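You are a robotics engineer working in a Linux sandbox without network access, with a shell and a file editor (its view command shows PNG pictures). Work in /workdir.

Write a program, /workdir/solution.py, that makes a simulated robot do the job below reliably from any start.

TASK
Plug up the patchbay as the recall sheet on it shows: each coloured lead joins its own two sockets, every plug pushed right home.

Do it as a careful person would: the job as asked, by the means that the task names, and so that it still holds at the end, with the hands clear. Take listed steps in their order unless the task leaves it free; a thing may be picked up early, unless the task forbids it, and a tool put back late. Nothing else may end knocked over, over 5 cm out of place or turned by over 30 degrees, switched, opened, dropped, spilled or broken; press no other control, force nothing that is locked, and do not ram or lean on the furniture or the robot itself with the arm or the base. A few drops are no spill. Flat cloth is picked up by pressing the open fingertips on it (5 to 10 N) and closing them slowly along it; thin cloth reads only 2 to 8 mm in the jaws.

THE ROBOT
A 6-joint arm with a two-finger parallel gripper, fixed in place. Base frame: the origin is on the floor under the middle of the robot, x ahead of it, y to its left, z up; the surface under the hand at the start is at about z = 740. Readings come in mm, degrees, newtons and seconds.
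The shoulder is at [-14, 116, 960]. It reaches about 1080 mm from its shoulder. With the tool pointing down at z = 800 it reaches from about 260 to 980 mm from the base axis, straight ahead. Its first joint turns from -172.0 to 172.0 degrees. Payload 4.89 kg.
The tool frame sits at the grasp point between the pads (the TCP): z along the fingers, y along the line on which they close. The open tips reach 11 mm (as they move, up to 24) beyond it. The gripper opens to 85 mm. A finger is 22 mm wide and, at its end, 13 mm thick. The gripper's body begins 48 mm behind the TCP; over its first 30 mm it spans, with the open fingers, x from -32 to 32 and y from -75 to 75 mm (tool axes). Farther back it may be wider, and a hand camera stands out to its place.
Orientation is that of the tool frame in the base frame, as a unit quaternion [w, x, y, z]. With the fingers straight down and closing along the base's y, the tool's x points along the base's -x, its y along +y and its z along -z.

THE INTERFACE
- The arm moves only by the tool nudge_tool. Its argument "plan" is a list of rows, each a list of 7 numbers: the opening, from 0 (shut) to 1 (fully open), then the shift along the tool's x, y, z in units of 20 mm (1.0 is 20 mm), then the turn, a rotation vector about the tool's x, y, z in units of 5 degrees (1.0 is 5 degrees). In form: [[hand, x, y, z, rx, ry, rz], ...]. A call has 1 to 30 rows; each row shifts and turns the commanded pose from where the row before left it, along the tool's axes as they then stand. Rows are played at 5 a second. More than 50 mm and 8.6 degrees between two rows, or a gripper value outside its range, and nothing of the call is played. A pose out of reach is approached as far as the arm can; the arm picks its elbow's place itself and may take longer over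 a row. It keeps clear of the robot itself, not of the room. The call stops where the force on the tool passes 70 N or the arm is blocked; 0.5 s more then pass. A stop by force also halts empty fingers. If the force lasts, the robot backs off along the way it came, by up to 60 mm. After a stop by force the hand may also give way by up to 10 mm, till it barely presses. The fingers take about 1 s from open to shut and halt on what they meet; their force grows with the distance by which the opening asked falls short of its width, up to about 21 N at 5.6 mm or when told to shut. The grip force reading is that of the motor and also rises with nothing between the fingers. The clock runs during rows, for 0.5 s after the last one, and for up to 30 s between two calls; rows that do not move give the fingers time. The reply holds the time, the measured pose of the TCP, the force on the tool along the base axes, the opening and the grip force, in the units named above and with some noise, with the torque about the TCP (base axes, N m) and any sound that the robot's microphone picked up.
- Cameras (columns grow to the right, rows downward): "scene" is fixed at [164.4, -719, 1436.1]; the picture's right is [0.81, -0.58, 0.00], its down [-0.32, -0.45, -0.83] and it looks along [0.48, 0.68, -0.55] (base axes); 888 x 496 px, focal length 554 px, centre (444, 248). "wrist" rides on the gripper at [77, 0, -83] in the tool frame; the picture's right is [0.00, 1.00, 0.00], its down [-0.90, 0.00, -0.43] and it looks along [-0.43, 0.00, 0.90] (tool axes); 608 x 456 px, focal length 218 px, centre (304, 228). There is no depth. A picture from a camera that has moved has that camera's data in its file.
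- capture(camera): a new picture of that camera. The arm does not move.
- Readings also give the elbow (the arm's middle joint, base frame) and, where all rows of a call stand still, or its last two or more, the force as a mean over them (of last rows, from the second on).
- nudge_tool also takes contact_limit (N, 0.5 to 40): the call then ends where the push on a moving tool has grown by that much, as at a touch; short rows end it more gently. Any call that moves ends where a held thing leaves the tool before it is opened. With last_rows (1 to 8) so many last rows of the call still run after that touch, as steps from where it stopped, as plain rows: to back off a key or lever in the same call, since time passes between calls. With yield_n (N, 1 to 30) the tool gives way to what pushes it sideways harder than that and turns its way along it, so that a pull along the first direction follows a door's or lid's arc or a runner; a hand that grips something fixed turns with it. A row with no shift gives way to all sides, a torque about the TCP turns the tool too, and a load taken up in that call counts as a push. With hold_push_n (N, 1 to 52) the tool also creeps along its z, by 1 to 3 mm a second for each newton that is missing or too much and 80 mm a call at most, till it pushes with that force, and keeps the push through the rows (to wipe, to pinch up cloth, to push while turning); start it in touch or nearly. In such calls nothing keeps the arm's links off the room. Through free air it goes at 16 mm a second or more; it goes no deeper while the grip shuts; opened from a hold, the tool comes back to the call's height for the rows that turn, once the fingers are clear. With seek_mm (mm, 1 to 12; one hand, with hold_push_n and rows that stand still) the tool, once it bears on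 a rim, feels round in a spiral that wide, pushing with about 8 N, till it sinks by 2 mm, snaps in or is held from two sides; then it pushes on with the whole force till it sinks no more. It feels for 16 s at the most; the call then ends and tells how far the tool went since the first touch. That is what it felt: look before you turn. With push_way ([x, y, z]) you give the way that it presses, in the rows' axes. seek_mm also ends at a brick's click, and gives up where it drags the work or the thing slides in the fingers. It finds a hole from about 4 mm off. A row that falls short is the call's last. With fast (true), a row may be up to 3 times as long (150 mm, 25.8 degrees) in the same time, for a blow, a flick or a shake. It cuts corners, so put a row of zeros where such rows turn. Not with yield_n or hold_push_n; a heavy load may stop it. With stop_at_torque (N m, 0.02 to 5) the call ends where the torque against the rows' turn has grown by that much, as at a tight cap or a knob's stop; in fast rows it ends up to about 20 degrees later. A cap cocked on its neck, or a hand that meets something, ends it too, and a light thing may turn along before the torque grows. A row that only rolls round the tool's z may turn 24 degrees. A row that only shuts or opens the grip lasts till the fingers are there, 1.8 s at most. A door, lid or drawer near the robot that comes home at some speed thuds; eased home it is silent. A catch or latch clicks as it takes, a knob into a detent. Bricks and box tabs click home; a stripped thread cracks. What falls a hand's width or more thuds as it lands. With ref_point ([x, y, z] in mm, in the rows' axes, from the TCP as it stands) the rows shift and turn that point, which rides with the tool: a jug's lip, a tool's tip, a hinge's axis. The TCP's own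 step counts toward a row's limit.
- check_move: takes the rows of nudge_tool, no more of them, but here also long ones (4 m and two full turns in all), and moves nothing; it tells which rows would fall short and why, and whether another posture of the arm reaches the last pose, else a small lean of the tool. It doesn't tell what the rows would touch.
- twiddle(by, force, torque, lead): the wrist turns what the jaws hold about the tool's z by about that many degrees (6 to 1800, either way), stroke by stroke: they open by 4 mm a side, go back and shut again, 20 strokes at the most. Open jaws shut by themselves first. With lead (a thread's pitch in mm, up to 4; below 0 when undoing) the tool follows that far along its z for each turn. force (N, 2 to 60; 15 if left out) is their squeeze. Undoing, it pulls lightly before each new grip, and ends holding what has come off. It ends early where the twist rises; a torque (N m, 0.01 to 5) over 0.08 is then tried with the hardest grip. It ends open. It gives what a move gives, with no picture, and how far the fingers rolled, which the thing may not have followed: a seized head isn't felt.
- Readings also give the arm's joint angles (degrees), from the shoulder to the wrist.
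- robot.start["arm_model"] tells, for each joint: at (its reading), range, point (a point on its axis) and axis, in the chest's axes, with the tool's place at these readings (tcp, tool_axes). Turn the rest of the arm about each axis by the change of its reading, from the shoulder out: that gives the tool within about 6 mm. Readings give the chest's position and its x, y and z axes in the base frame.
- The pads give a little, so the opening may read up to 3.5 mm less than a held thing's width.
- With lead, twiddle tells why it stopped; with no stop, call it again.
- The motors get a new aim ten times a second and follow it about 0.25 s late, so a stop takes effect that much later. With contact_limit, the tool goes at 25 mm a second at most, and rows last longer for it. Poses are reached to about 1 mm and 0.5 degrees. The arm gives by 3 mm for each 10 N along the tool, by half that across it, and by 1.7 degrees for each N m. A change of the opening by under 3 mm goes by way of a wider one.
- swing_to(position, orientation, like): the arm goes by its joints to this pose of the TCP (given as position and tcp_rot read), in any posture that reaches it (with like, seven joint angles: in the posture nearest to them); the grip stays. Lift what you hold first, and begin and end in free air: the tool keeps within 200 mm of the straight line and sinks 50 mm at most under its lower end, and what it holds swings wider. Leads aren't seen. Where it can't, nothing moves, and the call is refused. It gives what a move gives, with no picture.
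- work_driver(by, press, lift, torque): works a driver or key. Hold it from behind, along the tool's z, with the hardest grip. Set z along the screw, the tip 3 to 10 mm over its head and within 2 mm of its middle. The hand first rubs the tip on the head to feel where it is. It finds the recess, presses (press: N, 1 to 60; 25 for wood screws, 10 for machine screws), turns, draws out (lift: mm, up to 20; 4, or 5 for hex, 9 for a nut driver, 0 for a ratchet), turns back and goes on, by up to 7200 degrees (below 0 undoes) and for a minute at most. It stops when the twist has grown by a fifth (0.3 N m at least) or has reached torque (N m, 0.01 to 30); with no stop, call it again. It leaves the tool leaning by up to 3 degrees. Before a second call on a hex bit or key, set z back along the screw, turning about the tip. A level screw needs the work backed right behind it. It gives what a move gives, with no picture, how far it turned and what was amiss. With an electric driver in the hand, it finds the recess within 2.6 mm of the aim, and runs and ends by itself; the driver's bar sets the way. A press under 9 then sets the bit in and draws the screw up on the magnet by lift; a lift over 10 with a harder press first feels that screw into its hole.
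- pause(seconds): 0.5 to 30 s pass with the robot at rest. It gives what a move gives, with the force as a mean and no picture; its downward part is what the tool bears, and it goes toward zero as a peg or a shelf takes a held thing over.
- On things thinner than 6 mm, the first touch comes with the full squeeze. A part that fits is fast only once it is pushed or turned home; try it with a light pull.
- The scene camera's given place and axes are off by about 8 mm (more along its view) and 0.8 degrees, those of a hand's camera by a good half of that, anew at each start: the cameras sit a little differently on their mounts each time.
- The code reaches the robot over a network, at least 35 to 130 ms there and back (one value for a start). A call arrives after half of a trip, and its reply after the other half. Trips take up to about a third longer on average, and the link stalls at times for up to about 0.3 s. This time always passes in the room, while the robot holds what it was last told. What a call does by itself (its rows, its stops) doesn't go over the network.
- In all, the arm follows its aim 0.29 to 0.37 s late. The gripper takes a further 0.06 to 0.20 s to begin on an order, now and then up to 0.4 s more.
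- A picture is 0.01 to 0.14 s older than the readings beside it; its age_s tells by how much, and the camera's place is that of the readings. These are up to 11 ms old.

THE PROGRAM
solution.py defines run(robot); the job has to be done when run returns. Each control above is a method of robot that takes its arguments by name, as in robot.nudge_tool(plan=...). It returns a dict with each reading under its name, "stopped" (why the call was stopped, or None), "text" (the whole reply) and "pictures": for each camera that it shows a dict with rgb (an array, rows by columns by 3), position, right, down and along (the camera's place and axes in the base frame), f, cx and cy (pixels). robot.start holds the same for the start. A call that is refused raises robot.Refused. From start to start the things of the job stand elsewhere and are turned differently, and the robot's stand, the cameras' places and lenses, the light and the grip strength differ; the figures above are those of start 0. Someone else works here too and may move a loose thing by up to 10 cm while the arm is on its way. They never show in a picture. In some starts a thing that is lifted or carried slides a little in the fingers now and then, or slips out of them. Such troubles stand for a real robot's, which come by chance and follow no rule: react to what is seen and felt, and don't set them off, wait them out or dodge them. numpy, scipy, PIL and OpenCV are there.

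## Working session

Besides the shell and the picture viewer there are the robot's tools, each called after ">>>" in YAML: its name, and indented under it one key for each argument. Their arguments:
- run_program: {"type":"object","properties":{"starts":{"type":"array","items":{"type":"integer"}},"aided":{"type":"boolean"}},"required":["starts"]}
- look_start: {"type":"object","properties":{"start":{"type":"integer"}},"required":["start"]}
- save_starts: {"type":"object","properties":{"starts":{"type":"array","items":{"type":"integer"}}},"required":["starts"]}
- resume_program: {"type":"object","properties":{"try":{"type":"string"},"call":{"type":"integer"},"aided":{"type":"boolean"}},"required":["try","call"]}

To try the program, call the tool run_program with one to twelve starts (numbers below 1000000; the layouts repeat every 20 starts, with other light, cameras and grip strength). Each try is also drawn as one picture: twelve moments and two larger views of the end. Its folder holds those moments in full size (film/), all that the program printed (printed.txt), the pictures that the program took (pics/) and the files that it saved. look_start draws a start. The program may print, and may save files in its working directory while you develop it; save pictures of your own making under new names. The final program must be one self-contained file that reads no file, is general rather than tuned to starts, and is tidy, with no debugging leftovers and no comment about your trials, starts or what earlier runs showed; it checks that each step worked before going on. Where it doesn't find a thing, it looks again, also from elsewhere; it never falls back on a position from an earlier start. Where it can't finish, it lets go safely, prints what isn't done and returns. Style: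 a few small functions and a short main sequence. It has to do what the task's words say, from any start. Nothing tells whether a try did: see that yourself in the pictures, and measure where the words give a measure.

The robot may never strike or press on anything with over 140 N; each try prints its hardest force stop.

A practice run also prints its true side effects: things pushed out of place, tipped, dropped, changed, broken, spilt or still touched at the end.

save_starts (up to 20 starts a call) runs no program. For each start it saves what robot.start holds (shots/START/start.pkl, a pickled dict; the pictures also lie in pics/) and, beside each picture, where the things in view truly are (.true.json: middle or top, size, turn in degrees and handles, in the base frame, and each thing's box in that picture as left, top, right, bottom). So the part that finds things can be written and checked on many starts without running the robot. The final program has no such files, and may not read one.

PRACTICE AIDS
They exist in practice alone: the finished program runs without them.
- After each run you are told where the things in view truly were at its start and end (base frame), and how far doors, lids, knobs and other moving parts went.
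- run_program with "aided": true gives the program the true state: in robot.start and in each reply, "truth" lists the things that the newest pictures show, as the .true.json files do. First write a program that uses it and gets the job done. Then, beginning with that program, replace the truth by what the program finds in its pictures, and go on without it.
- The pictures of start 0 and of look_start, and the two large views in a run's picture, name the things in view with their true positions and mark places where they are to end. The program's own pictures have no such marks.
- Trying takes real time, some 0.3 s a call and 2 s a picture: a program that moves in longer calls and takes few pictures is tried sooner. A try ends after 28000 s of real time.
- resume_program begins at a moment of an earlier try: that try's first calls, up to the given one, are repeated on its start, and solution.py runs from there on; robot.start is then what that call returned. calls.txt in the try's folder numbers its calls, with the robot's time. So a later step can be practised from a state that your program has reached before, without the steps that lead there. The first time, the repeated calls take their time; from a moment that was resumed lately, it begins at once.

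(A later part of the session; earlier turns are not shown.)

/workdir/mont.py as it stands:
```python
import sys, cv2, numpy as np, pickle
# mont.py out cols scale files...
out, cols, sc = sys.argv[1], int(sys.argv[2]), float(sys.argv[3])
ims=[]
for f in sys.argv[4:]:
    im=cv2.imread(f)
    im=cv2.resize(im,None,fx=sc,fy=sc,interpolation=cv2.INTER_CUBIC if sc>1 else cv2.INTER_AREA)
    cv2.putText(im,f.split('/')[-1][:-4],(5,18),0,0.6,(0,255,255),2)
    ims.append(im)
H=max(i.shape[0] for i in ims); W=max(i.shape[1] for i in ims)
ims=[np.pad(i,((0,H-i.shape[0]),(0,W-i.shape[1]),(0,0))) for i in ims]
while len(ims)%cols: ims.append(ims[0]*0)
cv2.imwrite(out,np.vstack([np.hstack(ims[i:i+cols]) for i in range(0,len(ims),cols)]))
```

```bash
cd /workdir; ls runs | tail -3; cat runs/011*/log.txt | cut -c1-220
```

```text
009_start21
010_start0
011_start0
[2 3 5] far [813.2 -42.6 740.6   0.8] 16
[10 16 21] rack [816.5 -44.1 739.1   1.2] [-3.4 -0.5  3.4 -0.3  0.3 -0.3] 15
[16 27 33] places {'red': array([-111.,  245.]), 'orange': array([ -98., -262.]), 'yellow': array([-104.,   35.]), 'green': array([-40., 356.]), 'blue': array([-120.,  -70.]), 'purple': array([ -36., -375.]), 'pink': arr
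[16 27 33] == white 9 0.00 try 0
[20 34 40] search (-105, 106) [(array([-113.,  150.,    7.]), -4, 0.93, 3), (array([-105.,  102.,    7.]), -12, 0.91, 2)]
[22 37 43] fit [-104.   101.5    7.7] [-7.8 -1.4] 0.98 T err [-0.8  0.4 -0.5] yaw 0.2 tilt 90
[24 42 47] down [ 1.  -0.3 -1.1] [ 0.3 -0.9  0.7]
[26 45 49] shut 14.30 [  4.    0.  -20.3   0.   -0.2] [ 1.5  0.7 -1.3]
[26 45 49] spot (-300, np.float64(302.0), 1) 7.8256083
[28 54 59] hang 14.30 [ 0.3 -0.4  0.9]
[31 61 69] track [ 0.2 -0.3 -0.   0. ] 7
[31 61 70] grip [  4.    0.  -20.3   0.   -0.2] [  3.7   0.  -20.2  -0.    1.4] 1.00 14.30 T err [-0.8  0.5 -0.4] yaw 0.3 tilt 92
[34 67 80] enter [-20.8  -0.2  -0.9] [-0.9 -0.4  0. ]
[35 72 87] push [ 1.3  0.3 -0.4] [-0.5 -1.   0.3] 1
[37 75 90] == white 2 0.00 try 0
[39 78 95] search (-300, 302) [(array([-275.,  311.,    7.]), 100, 0.88, 19), (array([-30., 375.,  45.]), -92, 0.61, 44), (array([-28., 557.,  45.]), 124, 0.56, 32)]
[41 84 101] fit [-273.9  310.8    7.5] [99.  -1.6] 0.89 T err [ 0.5  0.6 -0.7] yaw 1.0 tilt 89
[43 89 105] down [-0.8 -1.1 -0.9] [-0.6  1.2  0.4]
[45 92 109] shut 13.50 [  6.7  -0.  -20.5  -0.    0.2] [1.3 0.5 0. ]
[48 99 126] track [ 0.2  0.3 -0.  -0. ] 10
[48 99 126] grip [  6.7  -0.  -20.5  -0.    0.2] [  6.5   0.  -20.4  -0.    0.6] 1.00 13.50 T err [-0.4  0.  -0.6] yaw -0.8 tilt 90
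[51 106 137] enter [-20.1  -0.4  -0.2] [-1.5 -2.3  0.1]
[52 110 144] push [ 0.6 -0.2 -0. ] [ 0.2 -0.3 -0.2] 1
[54 113 147] == green 8 0.00 try 0
[58 118 153] search (-40, 356) [(array([-51., 377.,   7.]), 4, 0.96, 9), (array([-30., 335.,   7.]), 4, 0.95, 8)]
[60 120 155] fit [-28.9 335.4   6.4] [6.9 0.3] 1.00 T err [ 0.1  1.  -1.5] yaw 0.9 tilt 90
[62 126 159] down [ 0.3 -0.6 -0.2] [0.1 0.2 0.6]
[64 128 162] shut 13.80 [  4.5   0.  -21.9   0.    0.2] [ 0.  -0.5 -0.6]
[64 128 162] spot (-220, np.float64(309.0), 1) 0.00091791153
[65 134 168] hang 13.80 [-0.5  0.5 -1.1]
[68 141 179] track [ 0.5  0.   0.  -0.1] 4
[68 141 179] grip [  4.5   0.  -21.9   0.    0.2] [  5.1   0.  -21.3  -0.    1.2] 0.93 13.80 T err [ 0.3 -0.5 -1. ] yaw -0.1 tilt 90
[71 147 188] enter [-20.   -0.1  -0.1] [-1.2 -2.9 -0.1]
[72 152 195] push [ 0.9 -0.2 -0.8] [-16.8  -4.    1.2] 1
[75 157 201] == green 1 0.00 try 0
[77 159 204] search (-220, 309) [(array([-224.,  342.,    7.]), 84, 0.95, 9)]
[79 164 207] fit [-223.6  343.     7.7] [83.8 -2. ] 0.97 T err [ 0.4  0.6 -0.6] yaw 0.8 tilt 89
[81 169 209] down [ 0.   1.7 -1.3] [ 0.   1.  -0.3]
[83 172 211] shut 13.60 [  3.4  -0.  -19.6   0.    0.3] [1.3 0.4 0.5]
[86 178 225] track [-0.5  0.1 -0.   0.1] 7
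[86 178 225] grip [  3.4  -0.  -19.6   0.    0.3] [  2.7   0.  -19.6   0.    0. ] 0.93 13.60 T err [-0.9  0.1 -0.7] yaw 0.3 tilt 91
[90 186 235] enter [-21.4  -0.5  -0.3] [-2.   0.4 -2.9]
[91 190 243] push [-0.  -0.7  0. ] [-2.   0.4 -2.3] 1
[94 195 248] == red 10 38.00 try 0
[98 199 253] search (-111, 245) [(array([-119.,  222.,    7.]), 4, 1.0, 6), (array([-104.,  267.,    7.]), 4, 0.99, 8)]
[100 202 255] fit [-118.3  222.2    7.6] [4.5 1.6] 1.00 T err [0.1 0.6 0. ] yaw 0.5 tilt 90
[102 207 259] down [ 1.1 -1.  -0.4] [-0.1  0.3  0.4]
[104 210 262] shut 14.00 [  3.8   0.  -20.4  -0.   -0.2] [ 0.2  0.2 -0.5]
[104 210 262] spot (-220, np.float64(250.0), 1) 0.0
[105 216 269] hang 14.00 [-0.2 -1.1 -0.1]
[108 224 285] track [0. 0. 0. 0.] 2
[108 224 285] grip [  3.8   0.  -20.4  -0.   -0.2] [  3.5   0.  -20.2  -0.   -1.1] 1.00 14.00 T err [0.2 0.2 0.1] yaw 0.8 tilt 89
[111 230 297] enter [-20.   -0.3   0.4] [-1.6  1.4  0.1]
[112 235 312] push [ 0.  -0.1  0.2] [-15.1   0.3   2.4] 1
[115 240 323] == red 0 0.00 try 0
[117 242 326] search (-220, 250) [(array([-163.,  249.,    7.]), 68, 0.95, 3)]
[119 246 331] fit [-164.6  249.2    7.4] [70.5 -0.8] 0.95 T err [ 0.2 -0.2 -0.6] yaw 0.5 tilt 90
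[121 251 334] down [-0.5 -0.5 -0.9] [-0.1  0.   1.9]
[123 254 336] shut 14.50 [  5.9   0.  -20.4  -0.   -0.2] [ 0.2 -0.5 -0.6]
[126 259 360] track [ 0.4  0.1 -0.  -0. ] 5
[126 259 360] grip [  5.9   0.  -20.4  -0.   -0.2] [  6.1   0.  -20.5   0.    1.4] 1.00 14.50 T err [ 0.3  0.3 -0.3] yaw -0.3 tilt 91
[131 268 377] enter [-19.5  -1.3  -1.5] [-1.8 -1.7 -0.3]
[132 273 386] push [ 1.6 -0.6 -1.2] [-18.   -1.4   4.2] 1
[135 278 392] == pink 11 0.00 try 0
[139 282 397] search (-101, -171) [(array([-112., -193.,    7.]), -4, 1.0, 8), (array([ -92., -151.,    7.]), -4, 0.97, 7)]
[141 284 400] fit [ -91.4 -150.4    8.2] [-4.6  1.3] 1.00 None
[143 290 403] down [ 0.5  0.7 -1.1] [-0.8 -0.4 -0.4]
[145 293 406] shut 14.10 [  4.7  -0.  -19.6  -0.    0.1] [0.6 0.3 0.5]
[145 293 406] spot (-220, np.float64(-127.0), -1) 25.00
[146 299 414] hang 14.10 [-0.8 -0.6 -0.7]
[149 305 425] track [-1.  -0.  -0.   0.1] 5
[149 305 425] grip [  4.7  -0.  -19.6  -0.    0.1] [  4.6   0.  -19.8  -0.   -0.6] 1.00 14.10 None
[154 314 443] enter [-20.7  -0.2   0.2] [-1.2 -2.   0.1]
[155 319 453] push [ 0.5 -0.3 -0.3] [-15.6  -2.2   2.3] 1
[158 324 459] == yellow 12 0.00 try 0
[162 328 464] search (-104, 35) [(array([-92.,  55.,   7.]), -4, 0.97, 113), (array([-116.,   12.,    7.]), -12, 0.75, 107)]
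[164 330 466] cable [-320.1   60.9    2.5] -70.00 1.0 True
[166 334 468] cable [-319.5   63.9    2.5] -80.00 0.9831917 True
[168 338 471] down [-0.1  0.5  0.9] [-0.1 -0.1 -0.2]
[170 341 474] cable shut 4.70 [-320.6   65.1   26. ]
[172 350 489] pulled [ 25.9 317.2 380.5] 4.00 [0.4 0.1 0.4]
[173 352 491]    HEARD thud
[174 353 492] == yellow 12 0.00 try 1
[178 359 498] search (-70, 320) [(array([ 18., 366.,   7.]), 20, 0.87, 38), (array([ 35., 388.,   7.]), 4, 0.66, 38)]
[180 362 501] fit [ 33.1 386.6  10.9] [ 5.8 -2.1] 1.00 T err [-3.1  0.8  2.5] yaw 0.8 tilt 90
[182 367 504] down [0.5 0.3 9.5] [0.8 0.5 0.5]
[183 370 508] swept [ 30.7 387.   34.4] [ 0.2  0.  -0.2]
[185 374 510] == yellow 12 0.00 try 2
[189 381 515] search (35, 388) [(array([ 18., 361.,   7.]), 20, 0.87, 35), (array([ 36., 388.,   7.]), 4, 0.84, 29)]
[191 383 518] cable [-186.6  344.9    2.5] -70.00 0.9839403 True
[193 387 521] cable [-186.8  345.1    2.5] -70.00 1.0 True
[195 391 523] down [0.1 0.3 1. ] [-0.3 -0.6  0.2]
[197 394 526] cable shut 4.50 [-186.7  345.4   26.2]
[199 404 539] pulled [-267.9  320.1  106.1] 4.50 [-0.5 -0.9 -0.2]
[201 408 541] == yellow 12 0.00 try 3
[205 414 548] search (-70, 320) [(array([-87., 299.,   7.]), 12, 0.98, 19), (array([-65., 325.,   7.]), -12, 0.95, 24)]
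[207 417 551] fit [-87.1 298.5   7.4] [12.6 -0.6] 1.00 T err [-0.5  0.3 -0.6] yaw -0.4 tilt 90
[209 422 554] down [-0.5  1.5  1.7] [-0.5 -0.4  1. ]
[210 425 558] swept [-89.9 299.8  24.1] [-0.8 -0.6  3.2]
[213 430 561] == yellow 12 0.00 try 4
[217 435 568] search (-87, 299) [(array([-87., 299.,   7.]), 12, 0.99, 14), (array([-63., 339.,   7.]), -4, 0.98, 16)]
[219 438 570] fit [-86.9 298.5   7.2] [12.8 -0.2] 1.00 T err [-0.3  0.3 -0.7] yaw -0.2 tilt 90
[221 443 573] down [ 0.3  0.2 -0.4] [-0.1  0.4 -0.4]
[223 446 576] shut 13.90 [  4.5  -0.  -20.3  -0.   -0.3] [-0.3  0.5  0.6]
[223 446 576] spot (-280, np.float64(-134.0), -1) 1.8
[225 456 589] hang 13.90 [-0.2 -0.2  0. ]
[228 462 599] track [ 0.  -0.1 -0.  -0. ] 5
[228 462 599] grip [  4.5  -0.  -20.3  -0.   -0.3] [  4.6   0.  -20.   -0.    0.9] 1.00 13.90 T err [ 0.   0.3 -0.1] yaw 0.1 tilt 91
[233 471 617] enter [-20.8  -0.3   0.2] [-2.2 -2.3  1.4]
[234 476 627] push [ 0.7 -0.5 -0.3] [-0.8 -0.7 -0.2] 1
[236 480 630] == yellow 3 0.00 try 0
[238 482 633] search (-280, -134) [(array([-246., -141.,    7.]), -124, 0.97, 8)]
[240 487 637] fit [-246.4 -140.9    9.1] [-125.3   -5.7] 0.97 T err [-0.9 -0.8 -1.1] yaw 0.7 tilt 84
[242 492 640] down [-0.1 -0.5 -2.1] [-0.3  0.2  0.3]
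[244 495 643] shut 14.10 [  4.6  -0.  -19.5   0.    0. ] [-0.7  0.6  0.4]
[247 502 663] track [ 0.3  0.1 -0.   0. ] 7
[247 502 663] grip [  4.6  -0.  -19.5   0.    0. ] [  5.4   0.  -19.4  -0.    0.3] 1.00 14.10 T err [ 0.4  0.1 -0.9] yaw 1.0 tilt 90
[249 507 676] enter [-20.9   0.1   0. ] [-0.7 -3.9  1.4]
[250 512 691] push [ 0.8 -0.1  0.3] [-16.4  -3.3   3.4] 1
[253 517 700] == pink 5 0.00 try 0
[255 519 703] search (-220, -127) [(array([-211., -147.,    7.]), -84, 0.96, 4)]
[257 524 707] fit [-211.9 -147.6    7.6] [-80.7   0.2] 0.97 None
[259 529 711] down [ 1.4  1.4 -0.8] [-0.6 -0.4  0.1]
[261 531 715] shut 13.90 [  6.8  -0.  -20.7  -0.    0.1] [ 0.6 -0.5  0.5]
[264 538 734] track [-0.3 -0.1  0.  -0. ] 4
[264 538 734] grip [  6.8  -0.  -20.7  -0.    0.1] [  7.4  -0.  -20.6   0.   -0.1] 0.93 13.90 None
[268 546 750] enter [-20.4   0.3   0. ] [-1.1 -1.2  2.6]
[269 550 760] push [ 0.8 -0.  -0.7] [-0.2 -1.3  0.9] 1
[271 553 762] == purple 13 38.00 try 0
[275 558 767] search (-36, -375) [(array([ -30., -353.,    7.]), 12, 0.98, 11), (array([ -40., -399.,    7.]), 12, 0.93, 14)]
[277 561 770] fit [ -30.4 -353.4    8.3] [10.5 -0.7] 0.92 None
[279 566 772] down [ 0.8 -0.5 -1.9] [ 0.1 -0.1  1.4]
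[281 569 774] shut 14.10 [  4.1   0.  -19.8  -0.   -0.2] [-0.2  0.4  0.6]
[281 569 775] spot (-280, np.float64(34.0), 1) 26.80
[283 579 788] hang 14.10 [-0.5 -0.2 -1.5]
[286 586 803] track [-0.5  0.2 -0.  -0. ] 2
[286 586 803] grip [  4.1   0.  -19.8  -0.   -0.2] [  3.7   0.  -19.9  -0.    0.6] 0.80 14.10 None
[289 592 821] enter [-20.6  -0.1  -0.7] [-3.  -1.3  0.2]
[290 597 837] push [ 1.  -0.9  1. ] [ 2.8 -3.  -0.7] 1
[293 602 848] == blue 14 0.00 try 0
[297 606 853] search (-120, -70) [(array([-116.,  -95.,    7.]), -12, 0.95, 104), (array([-124.,  -47.,    7.]), -12, 0.89, 111)]
[299 608 855] cable [-335.9  -34.     2.5] -80.00 1.0 True
[301 612 859] cable [-334.5  -37.4    2.5] -70.00 0.99887383 True
[303 617 867] down [ 0.2 -0.1  1. ] [-0.5 -0.8 -0.4]
[305 620 872] cable shut 4.20 [-334.5  -37.5   26.3]
[307 630 897] pulled [ 24.9 319.5 381.4] 4.10 [ 0.  -0.3 -0.5]
[308 631 900]    HEARD thud, thud
[309 632 901] == blue 14 0.00 try 1
[313 640 908] search (-70, 320) [(array([ 54., 391.,   7.]), -68, 0.92, 23), (array([ 99., 426.,   7.]), -68, 0.9, 25)]
[315 643 912] fit [ 53.8 390.9   8. ] [-68.2  -1. ] 1.00 T err [-1.9  0.  -0.1] yaw 0.8 tilt 90
[317 649 915] down [-1.2  0.5 -1.4] [ 0.3 -0.6  0.8]
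[319 652 918] shut 14.10 [  6.1   0.  -19.2  -0.    0.3] [0.2 0.1 0.8]
[319 652 918] spot (-280, np.float64(27.0), 1) 1.8
[321 661 935] hang 14.00 [-0.1  0.6 -0.4]
[324 667 957] track [ 0.4 -0.2  0.   0. ] 1
[324 667 957] grip [  6.1   0.  -19.2  -0.    0.3] [  6.4  -0.  -19.    0.    1. ] 1.00 14.00 T err [-1.4  0.5  0.4] yaw 0.1 tilt 91
[328 675 973] enter [-21.4  -0.3   0.1] [-1.9 -1.7 -0.3]
[329 680 985] push [-0.4 -0.7  0.2] [-0.3 -0.2  0. ] 1
[331 683 988] == blue 4 0.00 try 0
[333 686 991] search (-280, 27) [(array([-279.,   68.,    7.]), 100, 1.0, 3), (array([ -45., -152.,   45.]), -164, 0.56, 1123)]
[335 690 996] fit [-278.8   68.7    7.7] [100.2  -3. ] 0.91 T err [-0.1  0.1 -0.8] yaw 0.2 tilt 88
[337 696 1000] down [-0.9  0.6 -1.2] [ 0.  -0.1  0.1]
[339 698 1004] shut 13.30 [  4.3  -0.  -20.3  -0.   -0.3] [-0.4  0.2 -0.6]
[342 705 1029] track [ 0.1 -0.1 -0.   0. ] 4
[342 705 1029] grip [  4.3  -0.  -20.3  -0.   -0.3] [  3.3   0.  -20.5  -0.    1.9] 0.93 14.00 T err [-0.1 -0.3 -0.3] yaw 0.1 tilt 92
[347 714 1051] enter [-21.2  -0.2   0.3] [-0.9 -3.1 -1.6]
[348 718 1064] push [ 0.5 -0.5  0.3] [-2.1  0.4 -2. ] 1
[350 722 1067] == purple 7 0.00 try 0
[352 724 1070] search (-280, 34) []
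[354 725 1072] search (-390, 104) []
[356 728 1074] search (-330, -76) []
[358 730 1077] search (-280, 284) []
[360 734 1080] search (-280, -266) []
[362 737 1084] cable [-268.   -39.9    2.5] 20.00 1.0 True
[364 739 1086] cable [-273.2  -31.9    2.5] 30.00 0.9930793 True
[366 744 1090] down [ 0.2 -0.5  1. ] [-0.1  0.2 -0.4]
[368 747 1097] cable shut 4.80 [-273.   -32.5   25. ]
[368 747 1097] spot (-280, np.float64(4.0), 1) 1.8
[369 752 1111] pulled [-271.2  -32.9  108.3] 4.80 [ 2.4 -0.9 -0.9]
[371 756 1120] == purple 7 0.00 try 1
[373 757 1122] search (-280, 4) []
[375 759 1124] search (-390, 74) []
[377 761 1126] search (-330, -106) []
[379 764 1129] search (-280, 254) []
[381 768 1132] search (-280, -296) []
[383 771 1135] cable [-268.1  -16.2    2.5] 30.00 1.0 True
[385 773 1138] cable [-270.4  -13.1    2.5] 30.00 1.0 True
[387 778 1141] down [ 0.5 -0.7  1. ] [0.2 0.7 0.4]
[389 781 1145] cable shut 3.50 [-269.8  -14.1   26. ]
[389 781 1145] spot (-280, np.float64(4.0), 1) 1.8
[390 787 1164] pulled [-268.9  -15.5  132. ] 3.50 [ 4.3 -0.8 -1.7]
[393 792 1177] == purple 7 0.00 try 2
[395 793 1180] search (-280, 4) []
[397 795 1182] search (-390, 74) []
[399 797 1184] search (-330, -106) []
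[401 800 1188] search (-280, 254) []
[403 804 1191] search (-280, -296) []
[405 807 1194] cable [-277.5   -5.4    2.5] 30.00 1.0 True
[407 810 1197] cable [-277.5   -4.6    2.5] 30.00 0.99967116 True
[409 815 1200] down [-0.8  0.5  1. ] [0.  0.3 0.2]
[411 817 1206] cable shut 3.70 [-277.5   -4.3   24.9]
[411 817 1206] spot (-280, np.float64(4.0), 1) 1.8
[413 831 1248] pulled [-281.4  -44.5   44.3] 3.70 [-0.2  0.3  1.1]
[415 834 1259] == purple 7 0.00 try 3
[417 836 1262] search (-280, 4) []
[419 838 1265] search (-390, 74) []
[421 840 1267] search (-330, -106) []
[423 843 1270] search (-280, 254) []
[425 847 1273] search (-280, -296) []
[427 850 1276] cable [-271.5  -35.2    2.5] 20.00 1.0 True
[429 852 1280] cable [-275.9  -22.8    2.5] 20.00 1.0 True
[431 858 1288] down [0.1 1.  1. ] [-0.2 -0.2  0.6]
[433 860 1292] cable shut 0.00 [-275.8  -21.8   25. ]
[433 860 1292] pulled [-275.8  -21.8   25. ] 0.00 [ 1.6 -0.1  0.5]
[435 864 1299] == purple 7 0.00 try 4
[437 866 1301] search (-280, 4) []
[439 868 1303] search (-390, 74) []
[441 870 1305] search (-330, -106) []
[443 873 1308] search (-280, 254) []
[445 877 1311] search (-280, -296) []
[447 879 1314] cable [-270.4  -34.9    2.5] 20.00 0.999932 True
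[449 882 1317] cable [-275.1  -20.9    2.5] 30.00 1.0 True
[451 887 1327] down [0.4 0.2 0.7] [-0.4  0.5  0.2]
[453 890 1334] cable shut 0.00 [-275.4  -20.3   25.6]
[453 890 1334] pulled [-275.4  -20.3   25.6] 0.00 [ 0.8 -0.9 -0.5]
[455 894 1345] == purple 7 0.00 try 5
[457 896 1348] search (-280, 4) []
[459 897 1350] search (-390, 74) []
[461 900 1352] search (-330, -106) []
[463 903 1355] search (-280, 254) []
[465 907 1358] search (-280, -296) []
[467 909 1362] cable [-266.8  -27.7    2.5] 20.00 1.0 True
[469 912 1365] cable [-275.4  -19.9    2.5] 30.00 0.9986409 True
[471 917 1374] down [ 0.7 -0.7  1. ] [-0.6  0.1  0.1]
[473 920 1379] cable shut 0.00 [-274.7  -21.3   25.7]
[473 920 1379] pulled [-274.7  -21.3   25.7] 0.00 [0.9 0.2 0.6]
[475 924 1386] == purple 7 0.00 try 6
[477 926 1388] search (-280, 4) []
[479 927 1390] search (-390, 74) []
[481 929 1393] search (-330, -106) []
[483 932 1395] search (-280, 254) []
[485 936 1398] search (-280, -296) []
[487 939 1402] cable [-267.9  -28.     2.5] 20.00 1.0 True
[489 941 1405] cable [-272.5  -15.8    2.5] 20.00 1.0 True
[491 946 1415] down [ 0.4 -0.7  0.7] [-0.6  0.7  1.4]
[493 949 1418] cable shut 0.00 [-272.1  -16.7   24.7]
[493 949 1418] pulled [-272.1  -16.7   24.7] 0.00 [ 0.  -0.6 -1.2]
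[495 953 1425] == orange 15 0.00 try 0
[499 957 1430] search (-98, -262) [(array([ -90., -283.,    7.]), -4, 0.98, 4), (array([-105., -240.,    7.]), -4, 0.97, 2)]
[501 960 1432] fit [-104.6 -239.1    7.8] [-0.9 -0.5] 0.98 None
[503 966 1435] down [-0.4 -0.2 -1. ] [ 0.6  0.  -0.2]
[505 968 1437] shut 14.30 [  5.4   0.  -19.7   0.   -0.1] [-0.4  1.1  1.6]
[505 968 1437] spot (-220, np.float64(-290.0), -1) 0.0
[506 975 1444] hang 14.30 [-0.1  0.2  0.5]
[509 981 1453] track [-0.4  0.  -0.  -0. ] 2
[509 981 1453] grip [  5.4   0.  -19.7   0.   -0.1] [  5.5   0.  -19.7   0.    1.1] 1.00 14.30 None
[512 988 1466] enter [-20.4  -0.5  -1.3] [-2.2 -0.3 -0.2]
[513 992 1477] push [ 1.8 -0.9 -0.9] [-17.    0.5   6. ] 1
[516 997 1484] == orange 6 0.00 try 0
[518 999 1487] search (-220, -290) [(array([-144., -381.,    7.]), -60, 0.89, 13), (array([ -61., -624.,    7.]), -36, 0.61, 72)]
[520 1004 1490] fit [-144.  -379.4    7.6] [-59.8  -0.8] 0.98 None
[522 1009 1493] down [-0.5  1.2 -1. ] [0.1 0.6 1.2]
[524 1012 1496] shut 14.10 [  6.2  -0.  -20.4  -0.    0.1] [ 0.  -0.4  0.4]
[527 1018 1515] track [0.4 0.  0.  0. ] 1
[527 1018 1515] grip [  6.2  -0.  -20.4  -0.    0.1] [  6.7  -0.  -20.3   0.    1.1] 1.00 14.10 None
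[531 1026 1529] enter [-28.3  -0.7  -0.5] [-0.6 -0.4  1.7]
[532 1030 1542]    STOP stopped in row 3: it sank and bears again, or is held from two sides; the commanded pose is now the measured one
[532 1030 1542] seek [-11.1  -0.2   0.9] [-0.1  0.1 -0.4] t the tool's z of: [200.0, -150.0]
the tool went since the first touch: [16.7, 0.9, 1.4]
chest position: [-0.0, 0.1, 960.1]
chest axes: [[1.0, 0.0, 0.0], [0.0, 1.0, 0.0], [0.0, 0.0, 1.0]]
stopped in row 3: it sank and bears again, or is held from two sides; the commanded pose is now the measured one
[533 1033 1551] push [ 0.2 -0.1  0.8] [-0.7 -0.9 -0.4] 1
[537 1037 1557] gap 12 0.60 0.40
[537 1037 1557] gap 5 0.38 1.00
[537 1037 1558] gap 13 0.97 1.00
[537 1037 1558] gap 14 0.25 1.00
[537 1037 1558] gap 15 0.62 1.00
[537 1037 1558] gap 6 0.50 1.00
[539 1040 1560] gap 2 0.27 1.00
[539 1040 1560] gap 10 1.07 0.87
[539 1040 1561] gap 11 -0.53 0.80
[539 1040 1561] gap 12 0.03 1.00
[539 1040 1561] gap 3 0.32 1.00
[539 1040 1561] gap 5 0.18 1.00
[539 1040 1561] gap 13 0.49 0.67
[539 1040 1561] gap 4 0.08 1.00
[541 1043 1564] gap 9 -0.67 1.00
[541 1043 1564] gap 2 -0.39 1.00
[541 1043 1564] gap 8 -0.69 1.00
[541 1043 1564] gap 1 -0.33 1.00
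[541 1043 1565] gap 10 -0.55 1.00
[541 1043 1565] gap 0 -0.42 0.87
[541 1043 1565] gap 3 -0.09 1.00
```

```bash
cd /workdir; sed -n '171,173p;198,200p' runs/011_start0/calls.txt | cut -c1-400; ls runs/011_start0/pics | tr '\n' ' '; python3 mont.py tmp/a.png 3 1 runs/011_start0/pics/{273,295,333,352,373}_wrist.png runs/011_start0/pics/543_wrist.png
```

```text
171 348.2 s nudge_tool
172 350.0 s nudge_tool
173 351.6 s nudge_tool
198 400.3 s nudge_tool
199 404.4 s nudge_tool
200 405.8 s nudge_tool
000_scene.json 000_scene.png 000_wrist.json 000_wrist.png 002_wrist.json 002_wrist.png 005_wrist.json 005_wrist.png 007_wrist.json 007_wrist.png 010_wrist.json 010_wrist.png 012_wrist.json 012_wrist.png 015_wrist.json 015_wrist.png 017_wrist.json 017_wrist.png 020_wrist.json 020_wrist.png 022_wrist.json 022_wrist.png 025_wrist.json 025_wrist.png 027_wrist.json 027_wrist.png 040_wrist.json 040_wrist.png 051_wrist.json 051_wrist.png 054_wrist.json 054_wrist.png 063_wrist.json 063_wrist.png 073_wrist.json 073_wrist.png 076_wrist.json 076_wrist.png 078_wrist.json 078_wrist.png 088_wrist.json 088_wrist.png 099_wrist.json 099_wrist.png 102_wrist.json 102_wrist.png 110_wrist.json 110_wrist.png 122_wrist.json 122_wrist.png 124_wrist.json 124_wrist.png 126_wrist.json 126_wrist.png 136_wrist.json 136_wrist.png 146_wrist.json 146_wrist.png 148_wrist.json 148_wrist.png 156_wrist.json 156_wrist.png 169_wrist.json 169_wrist.png 171_wrist.json 171_wrist.png 173_wrist.json 173_wrist.png 182_wrist.json 182_wrist.png 195_wrist.json 195_wrist.png 197_wrist.json 197_wrist.png 199_wrist.json 199_wrist.png 201_wrist.json 201_wrist.png 212_wrist.json 212_wrist.png 214_wrist.json 214_wrist.png 216_wrist.json 216_wrist.png 224_wrist.json 224_wrist.png 226_wrist.json 226_wrist.png 228_wrist.json 228_wrist.png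 231_wrist.json 231_wrist.png 242_wrist.json 242_wrist.png 244_wrist.json 244_wrist.png 246_wrist.json 246_wrist.png 255_wrist.json 255_wrist.png 257_wrist.json 257_wrist.png 259_wrist.json 259_wrist.png 269_wrist.json 269_wrist.png 280_wrist.json 280_wrist.png 282_wrist.json 282_wrist.png 289_wrist.json 289_wrist.png 298_wrist.json 298_wrist.png 300_wrist.json 300_wrist.png 308_wrist.json 308_wrist.png 317_wrist.json 317_wrist.png 319_wrist.json 319_wrist.png 322_wrist.json 322_wrist.png 331_wrist.json 331_wrist.png 341_wrist.json 341_wrist.png 343_wrist.json 343_wrist.png 345_wrist.json 345_wrist.png 347_wrist.json 347_wrist.png 358_wrist.json 358_wrist.png 360_wrist.json 360_wrist.png 362_wrist.json 362_wrist.png 372_wrist.json 372_wrist.png 381_wrist.json 381_wrist.png 383_wrist.json 383_wrist.png 391_wrist.json 391_wrist.png 401_wrist.json 401_wrist.png 403_wrist.json 403_wrist.png 405_wrist.json 405_wrist.png 407_wrist.json 407_wrist.png 410_wrist.json 410_wrist.png 412_wrist.json 412_wrist.png 414_wrist.json 414_wrist.png 423_wrist.json 423_wrist.png 425_wrist.json 425_wrist.png 427_wrist.json 427_wrist.png 429_wrist.json 429_wrist.png 431_wrist.json 431_wrist.png 433_wrist.json 433_wrist.png 436_wrist.json 436_wrist.png 446_wrist.json 446_wrist.png 448_wrist.json 448_wrist.png 450_wrist.json 450_wrist.png 452_wrist.json 452_wrist.png 454_wrist.json 454_wrist.png 456_wrist.json 456_wrist.png 458_wrist.json 458_wrist.png 469_wrist.json 469_wrist.png 471_wrist.json 471_wrist.png 473_wrist.json 473_wrist.png 475_wrist.json 475_wrist.png 477_wrist.json 477_wrist.png 479_wrist.json 479_wrist.png 481_wrist.json 481_wrist.png 490_wrist.json 490_wrist.png 492_wrist.json 492_wrist.png 494_wrist.json 494_wrist.png 496_wrist.json 496_wrist.png 498_wrist.json 498_wrist.png 500_wrist.json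 500_wrist.png 502_wrist.json 502_wrist.png 510_wrist.json 510_wrist.png 512_wrist.json 512_wrist.png 514_wrist.json 514_wrist.png 516_wrist.json 516_wrist.png 519_wrist.json 519_wrist.png 521_wrist.json 521_wrist.png 523_wrist.json 523_wrist.png 531_wrist.json 531_wrist.png 533_wrist.json 533_wrist.png 535_wrist.json 535_wrist.png 537_wrist.json 537_wrist.png 539_wrist.json 539_wrist.png 541_wrist.json 541_wrist.png 543_wrist.json 543_wrist.png 552_wrist.json 552_wrist.png 554_wrist.json 554_wrist.png 556_wrist.json 556_wrist.png 564_wrist.json 564_wrist.png 573_wrist.json 573_wrist.png 575_wrist.json 575_wrist.png 583_wrist.json 583_wrist.png 593_wrist.json 593_wrist.png 595_wrist.json 595_wrist.png 597_wrist.json 597_wrist.png 599_wrist.json 599_wrist.png [ WARN:0@0.010] global loadsave.cpp:275 findDecoder imread_('runs/011_start0/pics/273_wrist.png'): can't open/read file: check file path/integrity
Traceback (most recent call last):
  File "/workdir/mont.py", line 7, in <module>
    im=cv2.resize(im,None,fx=sc,fy=sc,interpolation=cv2.INTER_CUBIC if sc>1 else cv2.INTER_AREA)
cv2.error: OpenCV(4.12.0) /io/opencv/modules/imgproc/src/resize.cpp:4208: error: (-215:Assertion failed) !ssize.empty() in function 'resize'
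```

View /workdir/runs/011_start0/film.png

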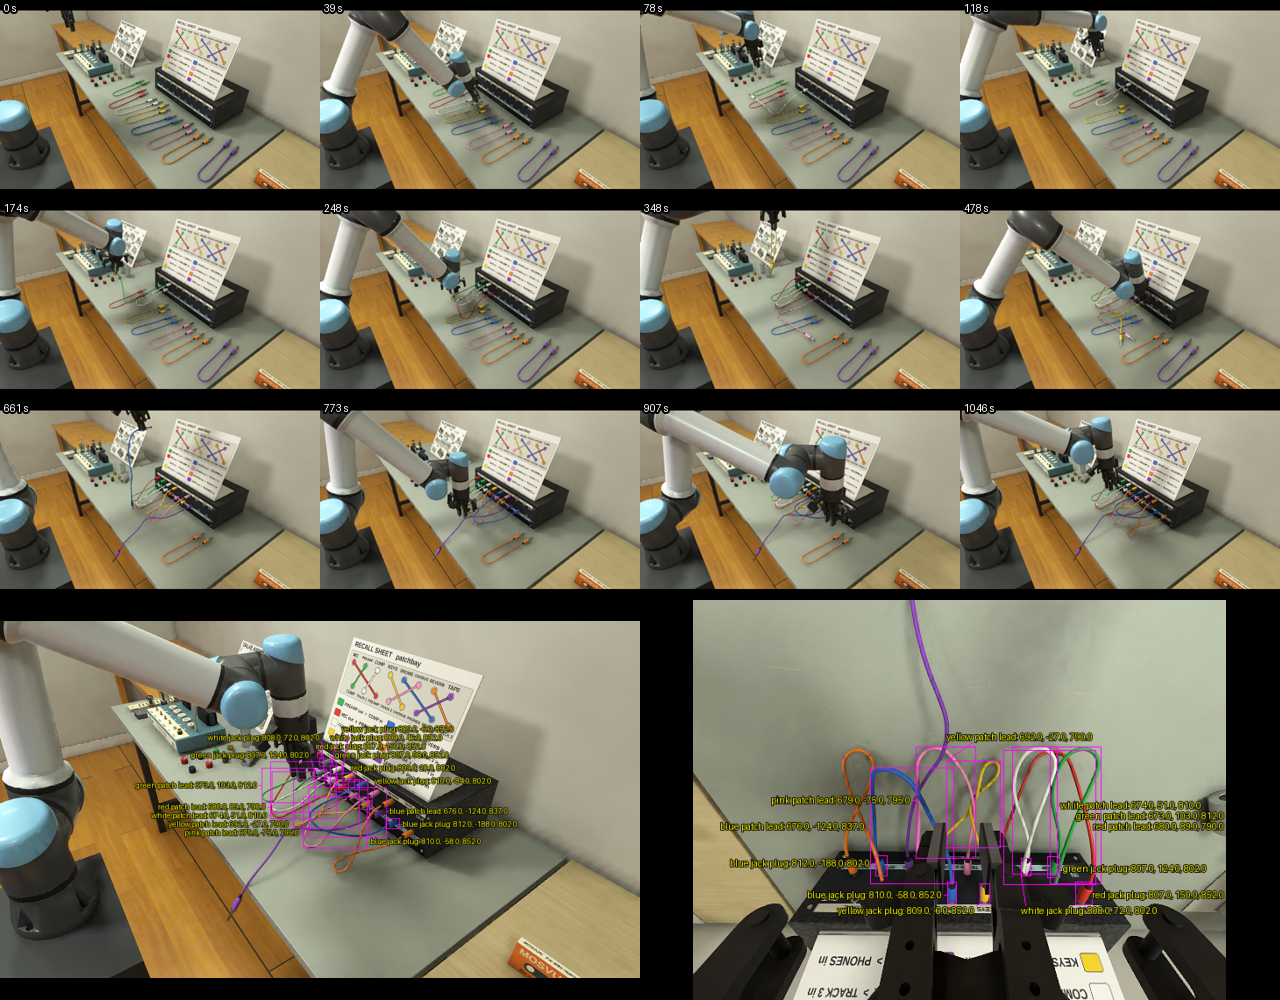

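```bash
cd /workdir; cat > pm.py <<'E'
import sys,glob,cv2,numpy as np
# pm.py run cols scale call...  (call numbers as in log: nearest capture at or before)
run=glob.glob('runs/%s*'%sys.argv[1])[0]; cols=int(sys.argv[2]); sc=float(sys.argv[3])
caps=[int(l.split()[0]) for l in open(run+'/calls.txt') if 'capture' in l]
pics=[p for p in sorted(glob.glob(run+'/pics/*.png'),key=lambda p:int(p.split('/')[-1].split('_')[0])) if not p.split('/')[-1].startswith('000')]
caps=caps[-len(pics):]
ims=[]
for a in sys.argv[4:]:
    i=max(k for k,c in enumerate(caps) if c<=int(a)); im=cv2.imread(pics[i])
    if 'wrist' in pics[i]: im=np.ascontiguousarray(im[::-1,::-1][(0 if a.startswith('+') else 100):])
    else: im=cv2.resize(im,(608,340),interpolation=cv2.INTER_AREA)
    im=cv2.resize(im,None,fx=sc,fy=sc,interpolation=cv2.INTER_CUBIC if sc>1 else cv2.INTER_AREA)
    cv2.putText(im,str(caps[i]),(5,18),0,0.6,(0,255,255),2); ims.append(im)
H=max(i.shape[0] for i in ims); W=max(i.shape[1] for i in ims)
ims=[np.pad(i,((0,H-i.shape[0]+2),(0,W-i.shape[1]+2),(0,0))) for i in ims]
while len(ims)%cols: ims.append(ims[0]*0)
cv2.imwrite('tmp/a.png',np.vstack([np.hstack(ims[i:i+cols]) for i in range(0,len(ims),cols)]))
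E
python3 pm.py 011 3 0.9 39 77 117 160 178 205 238 273 295 313 333 352
```

```text
(no output)
```

View /workdir/tmp/a.png

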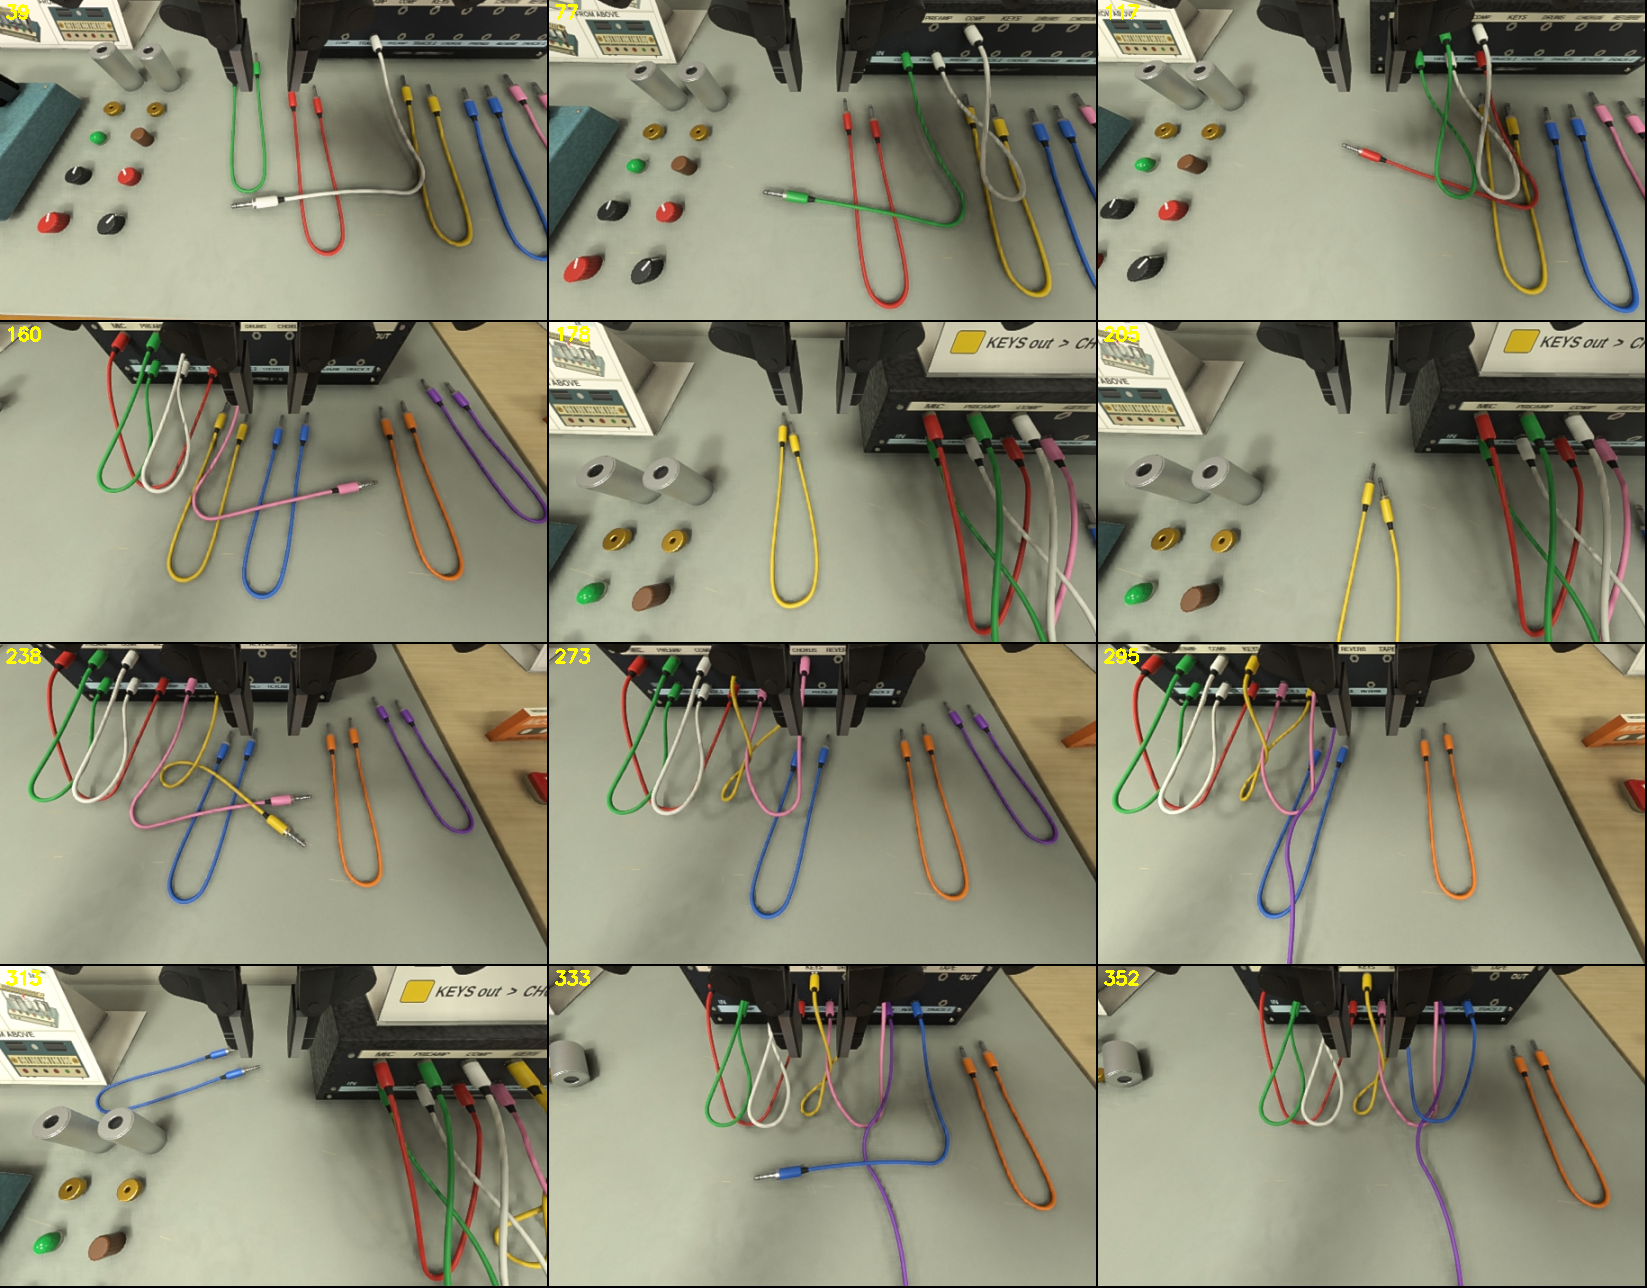

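```bash
cd /workdir; python3 - <<'E'
import pickle,numpy as np
np.set_printoptions(precision=1,suppress=True,linewidth=200)
for s in (0,4,16):
    st=pickle.load(open('shots/%d/start.pkl'%s,'rb'))
    if s==0:
        m=st['arm_model']
        print(m if not isinstance(m,dict) else '\n'.join('%s: %s'%kv for kv in m.items()))
        print([k for k in st])
    print(st['position'],st['chest position'] if 'chest position' in st else '')
E
cat runs/011_start0/pics/195_wrist.json | head -30; sed -n '164,176p' runs/011_start0/calls.txt
```

```text
at: [32.63, 1.22, 0.0, 86.43, 87.66, 90.0, 32.63]
range: [[-170.0, 170.0], [-95.0, 112.0], [0.0, 0.0], [2.0, 164.0], [-66.0, 273.0], [-170.0, 170.0], [-175.0, 175.0]]
point: [[60.0, 0.0, 0.0], [-14.4, 116.2, 0.0], [-14.4, 116.2, 0.0], [63.9, 10.8, 424.9], [393.7, 222.0, 441.0], [325.2, 328.9, 441.0], [409.4, 382.9, 341.0]]
axis: [[0.0, 0.0, 1.0], [-0.5393, 0.8421, 0.0], [0.0, 0.0, 0.0], [-0.5393, 0.8421, 0.0], [0.5393, -0.8421, 0.0], [-0.8421, -0.5393, -0.0001], [0.0001, 0.0, -1.0]]
slides: [False, False, False, False, False, False, False]
tcp: [409.4, 382.9, 198.9]
tool_axes: [[-1.0, 0.0, -0.0001], [0.0, 1.0, 0.0], [0.0001, 0.0, -1.0]]
['stopped', 'text', 't', 'position', 'tcp_rot', 'ft_force', 'ft_torque', 'grip_width', 'gripper_force', 'joint angles', 'elbow', 'chest position', 'chest axes', 'pictures', 'arm_model']
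[409.5, 382.9, 1158.9] [-0.0, 0.1, 960.1]
[561.2, -5.0, 1124.9] [0.0, 0.0, 960.1]
[509.6, 78.5, 1073.3] [0.0, 0.0, 959.9]
{"position": [519.3, -90.0, 1037.6], "right": [-0.0252, 0.9997, 0.0031], "down": [0.8597, 0.0201, 0.5105], "along": [0.5102, 0.0155, -0.8599], "f": 218.2, "cx": 304.0, "cy": 228.0, "age_s": 0.015}164 330.1 s capture
165 333.6 s nudge_tool
166 333.7 s capture
167 335.2 s nudge_tool
168 338.5 s nudge_tool
169 339.6 s nudge_tool
170 341.4 s nudge_tool
171 348.2 s nudge_tool
172 350.0 s nudge_tool
173 351.6 s nudge_tool
174 352.6 s nudge_tool
175 356.2 s nudge_tool
176 356.4 s capture
```

```bash
cd /workdir; python3 pm.py 011 3 0.9 +362 +364 +385 +427 +429 +449
```

```text
(no output)
```

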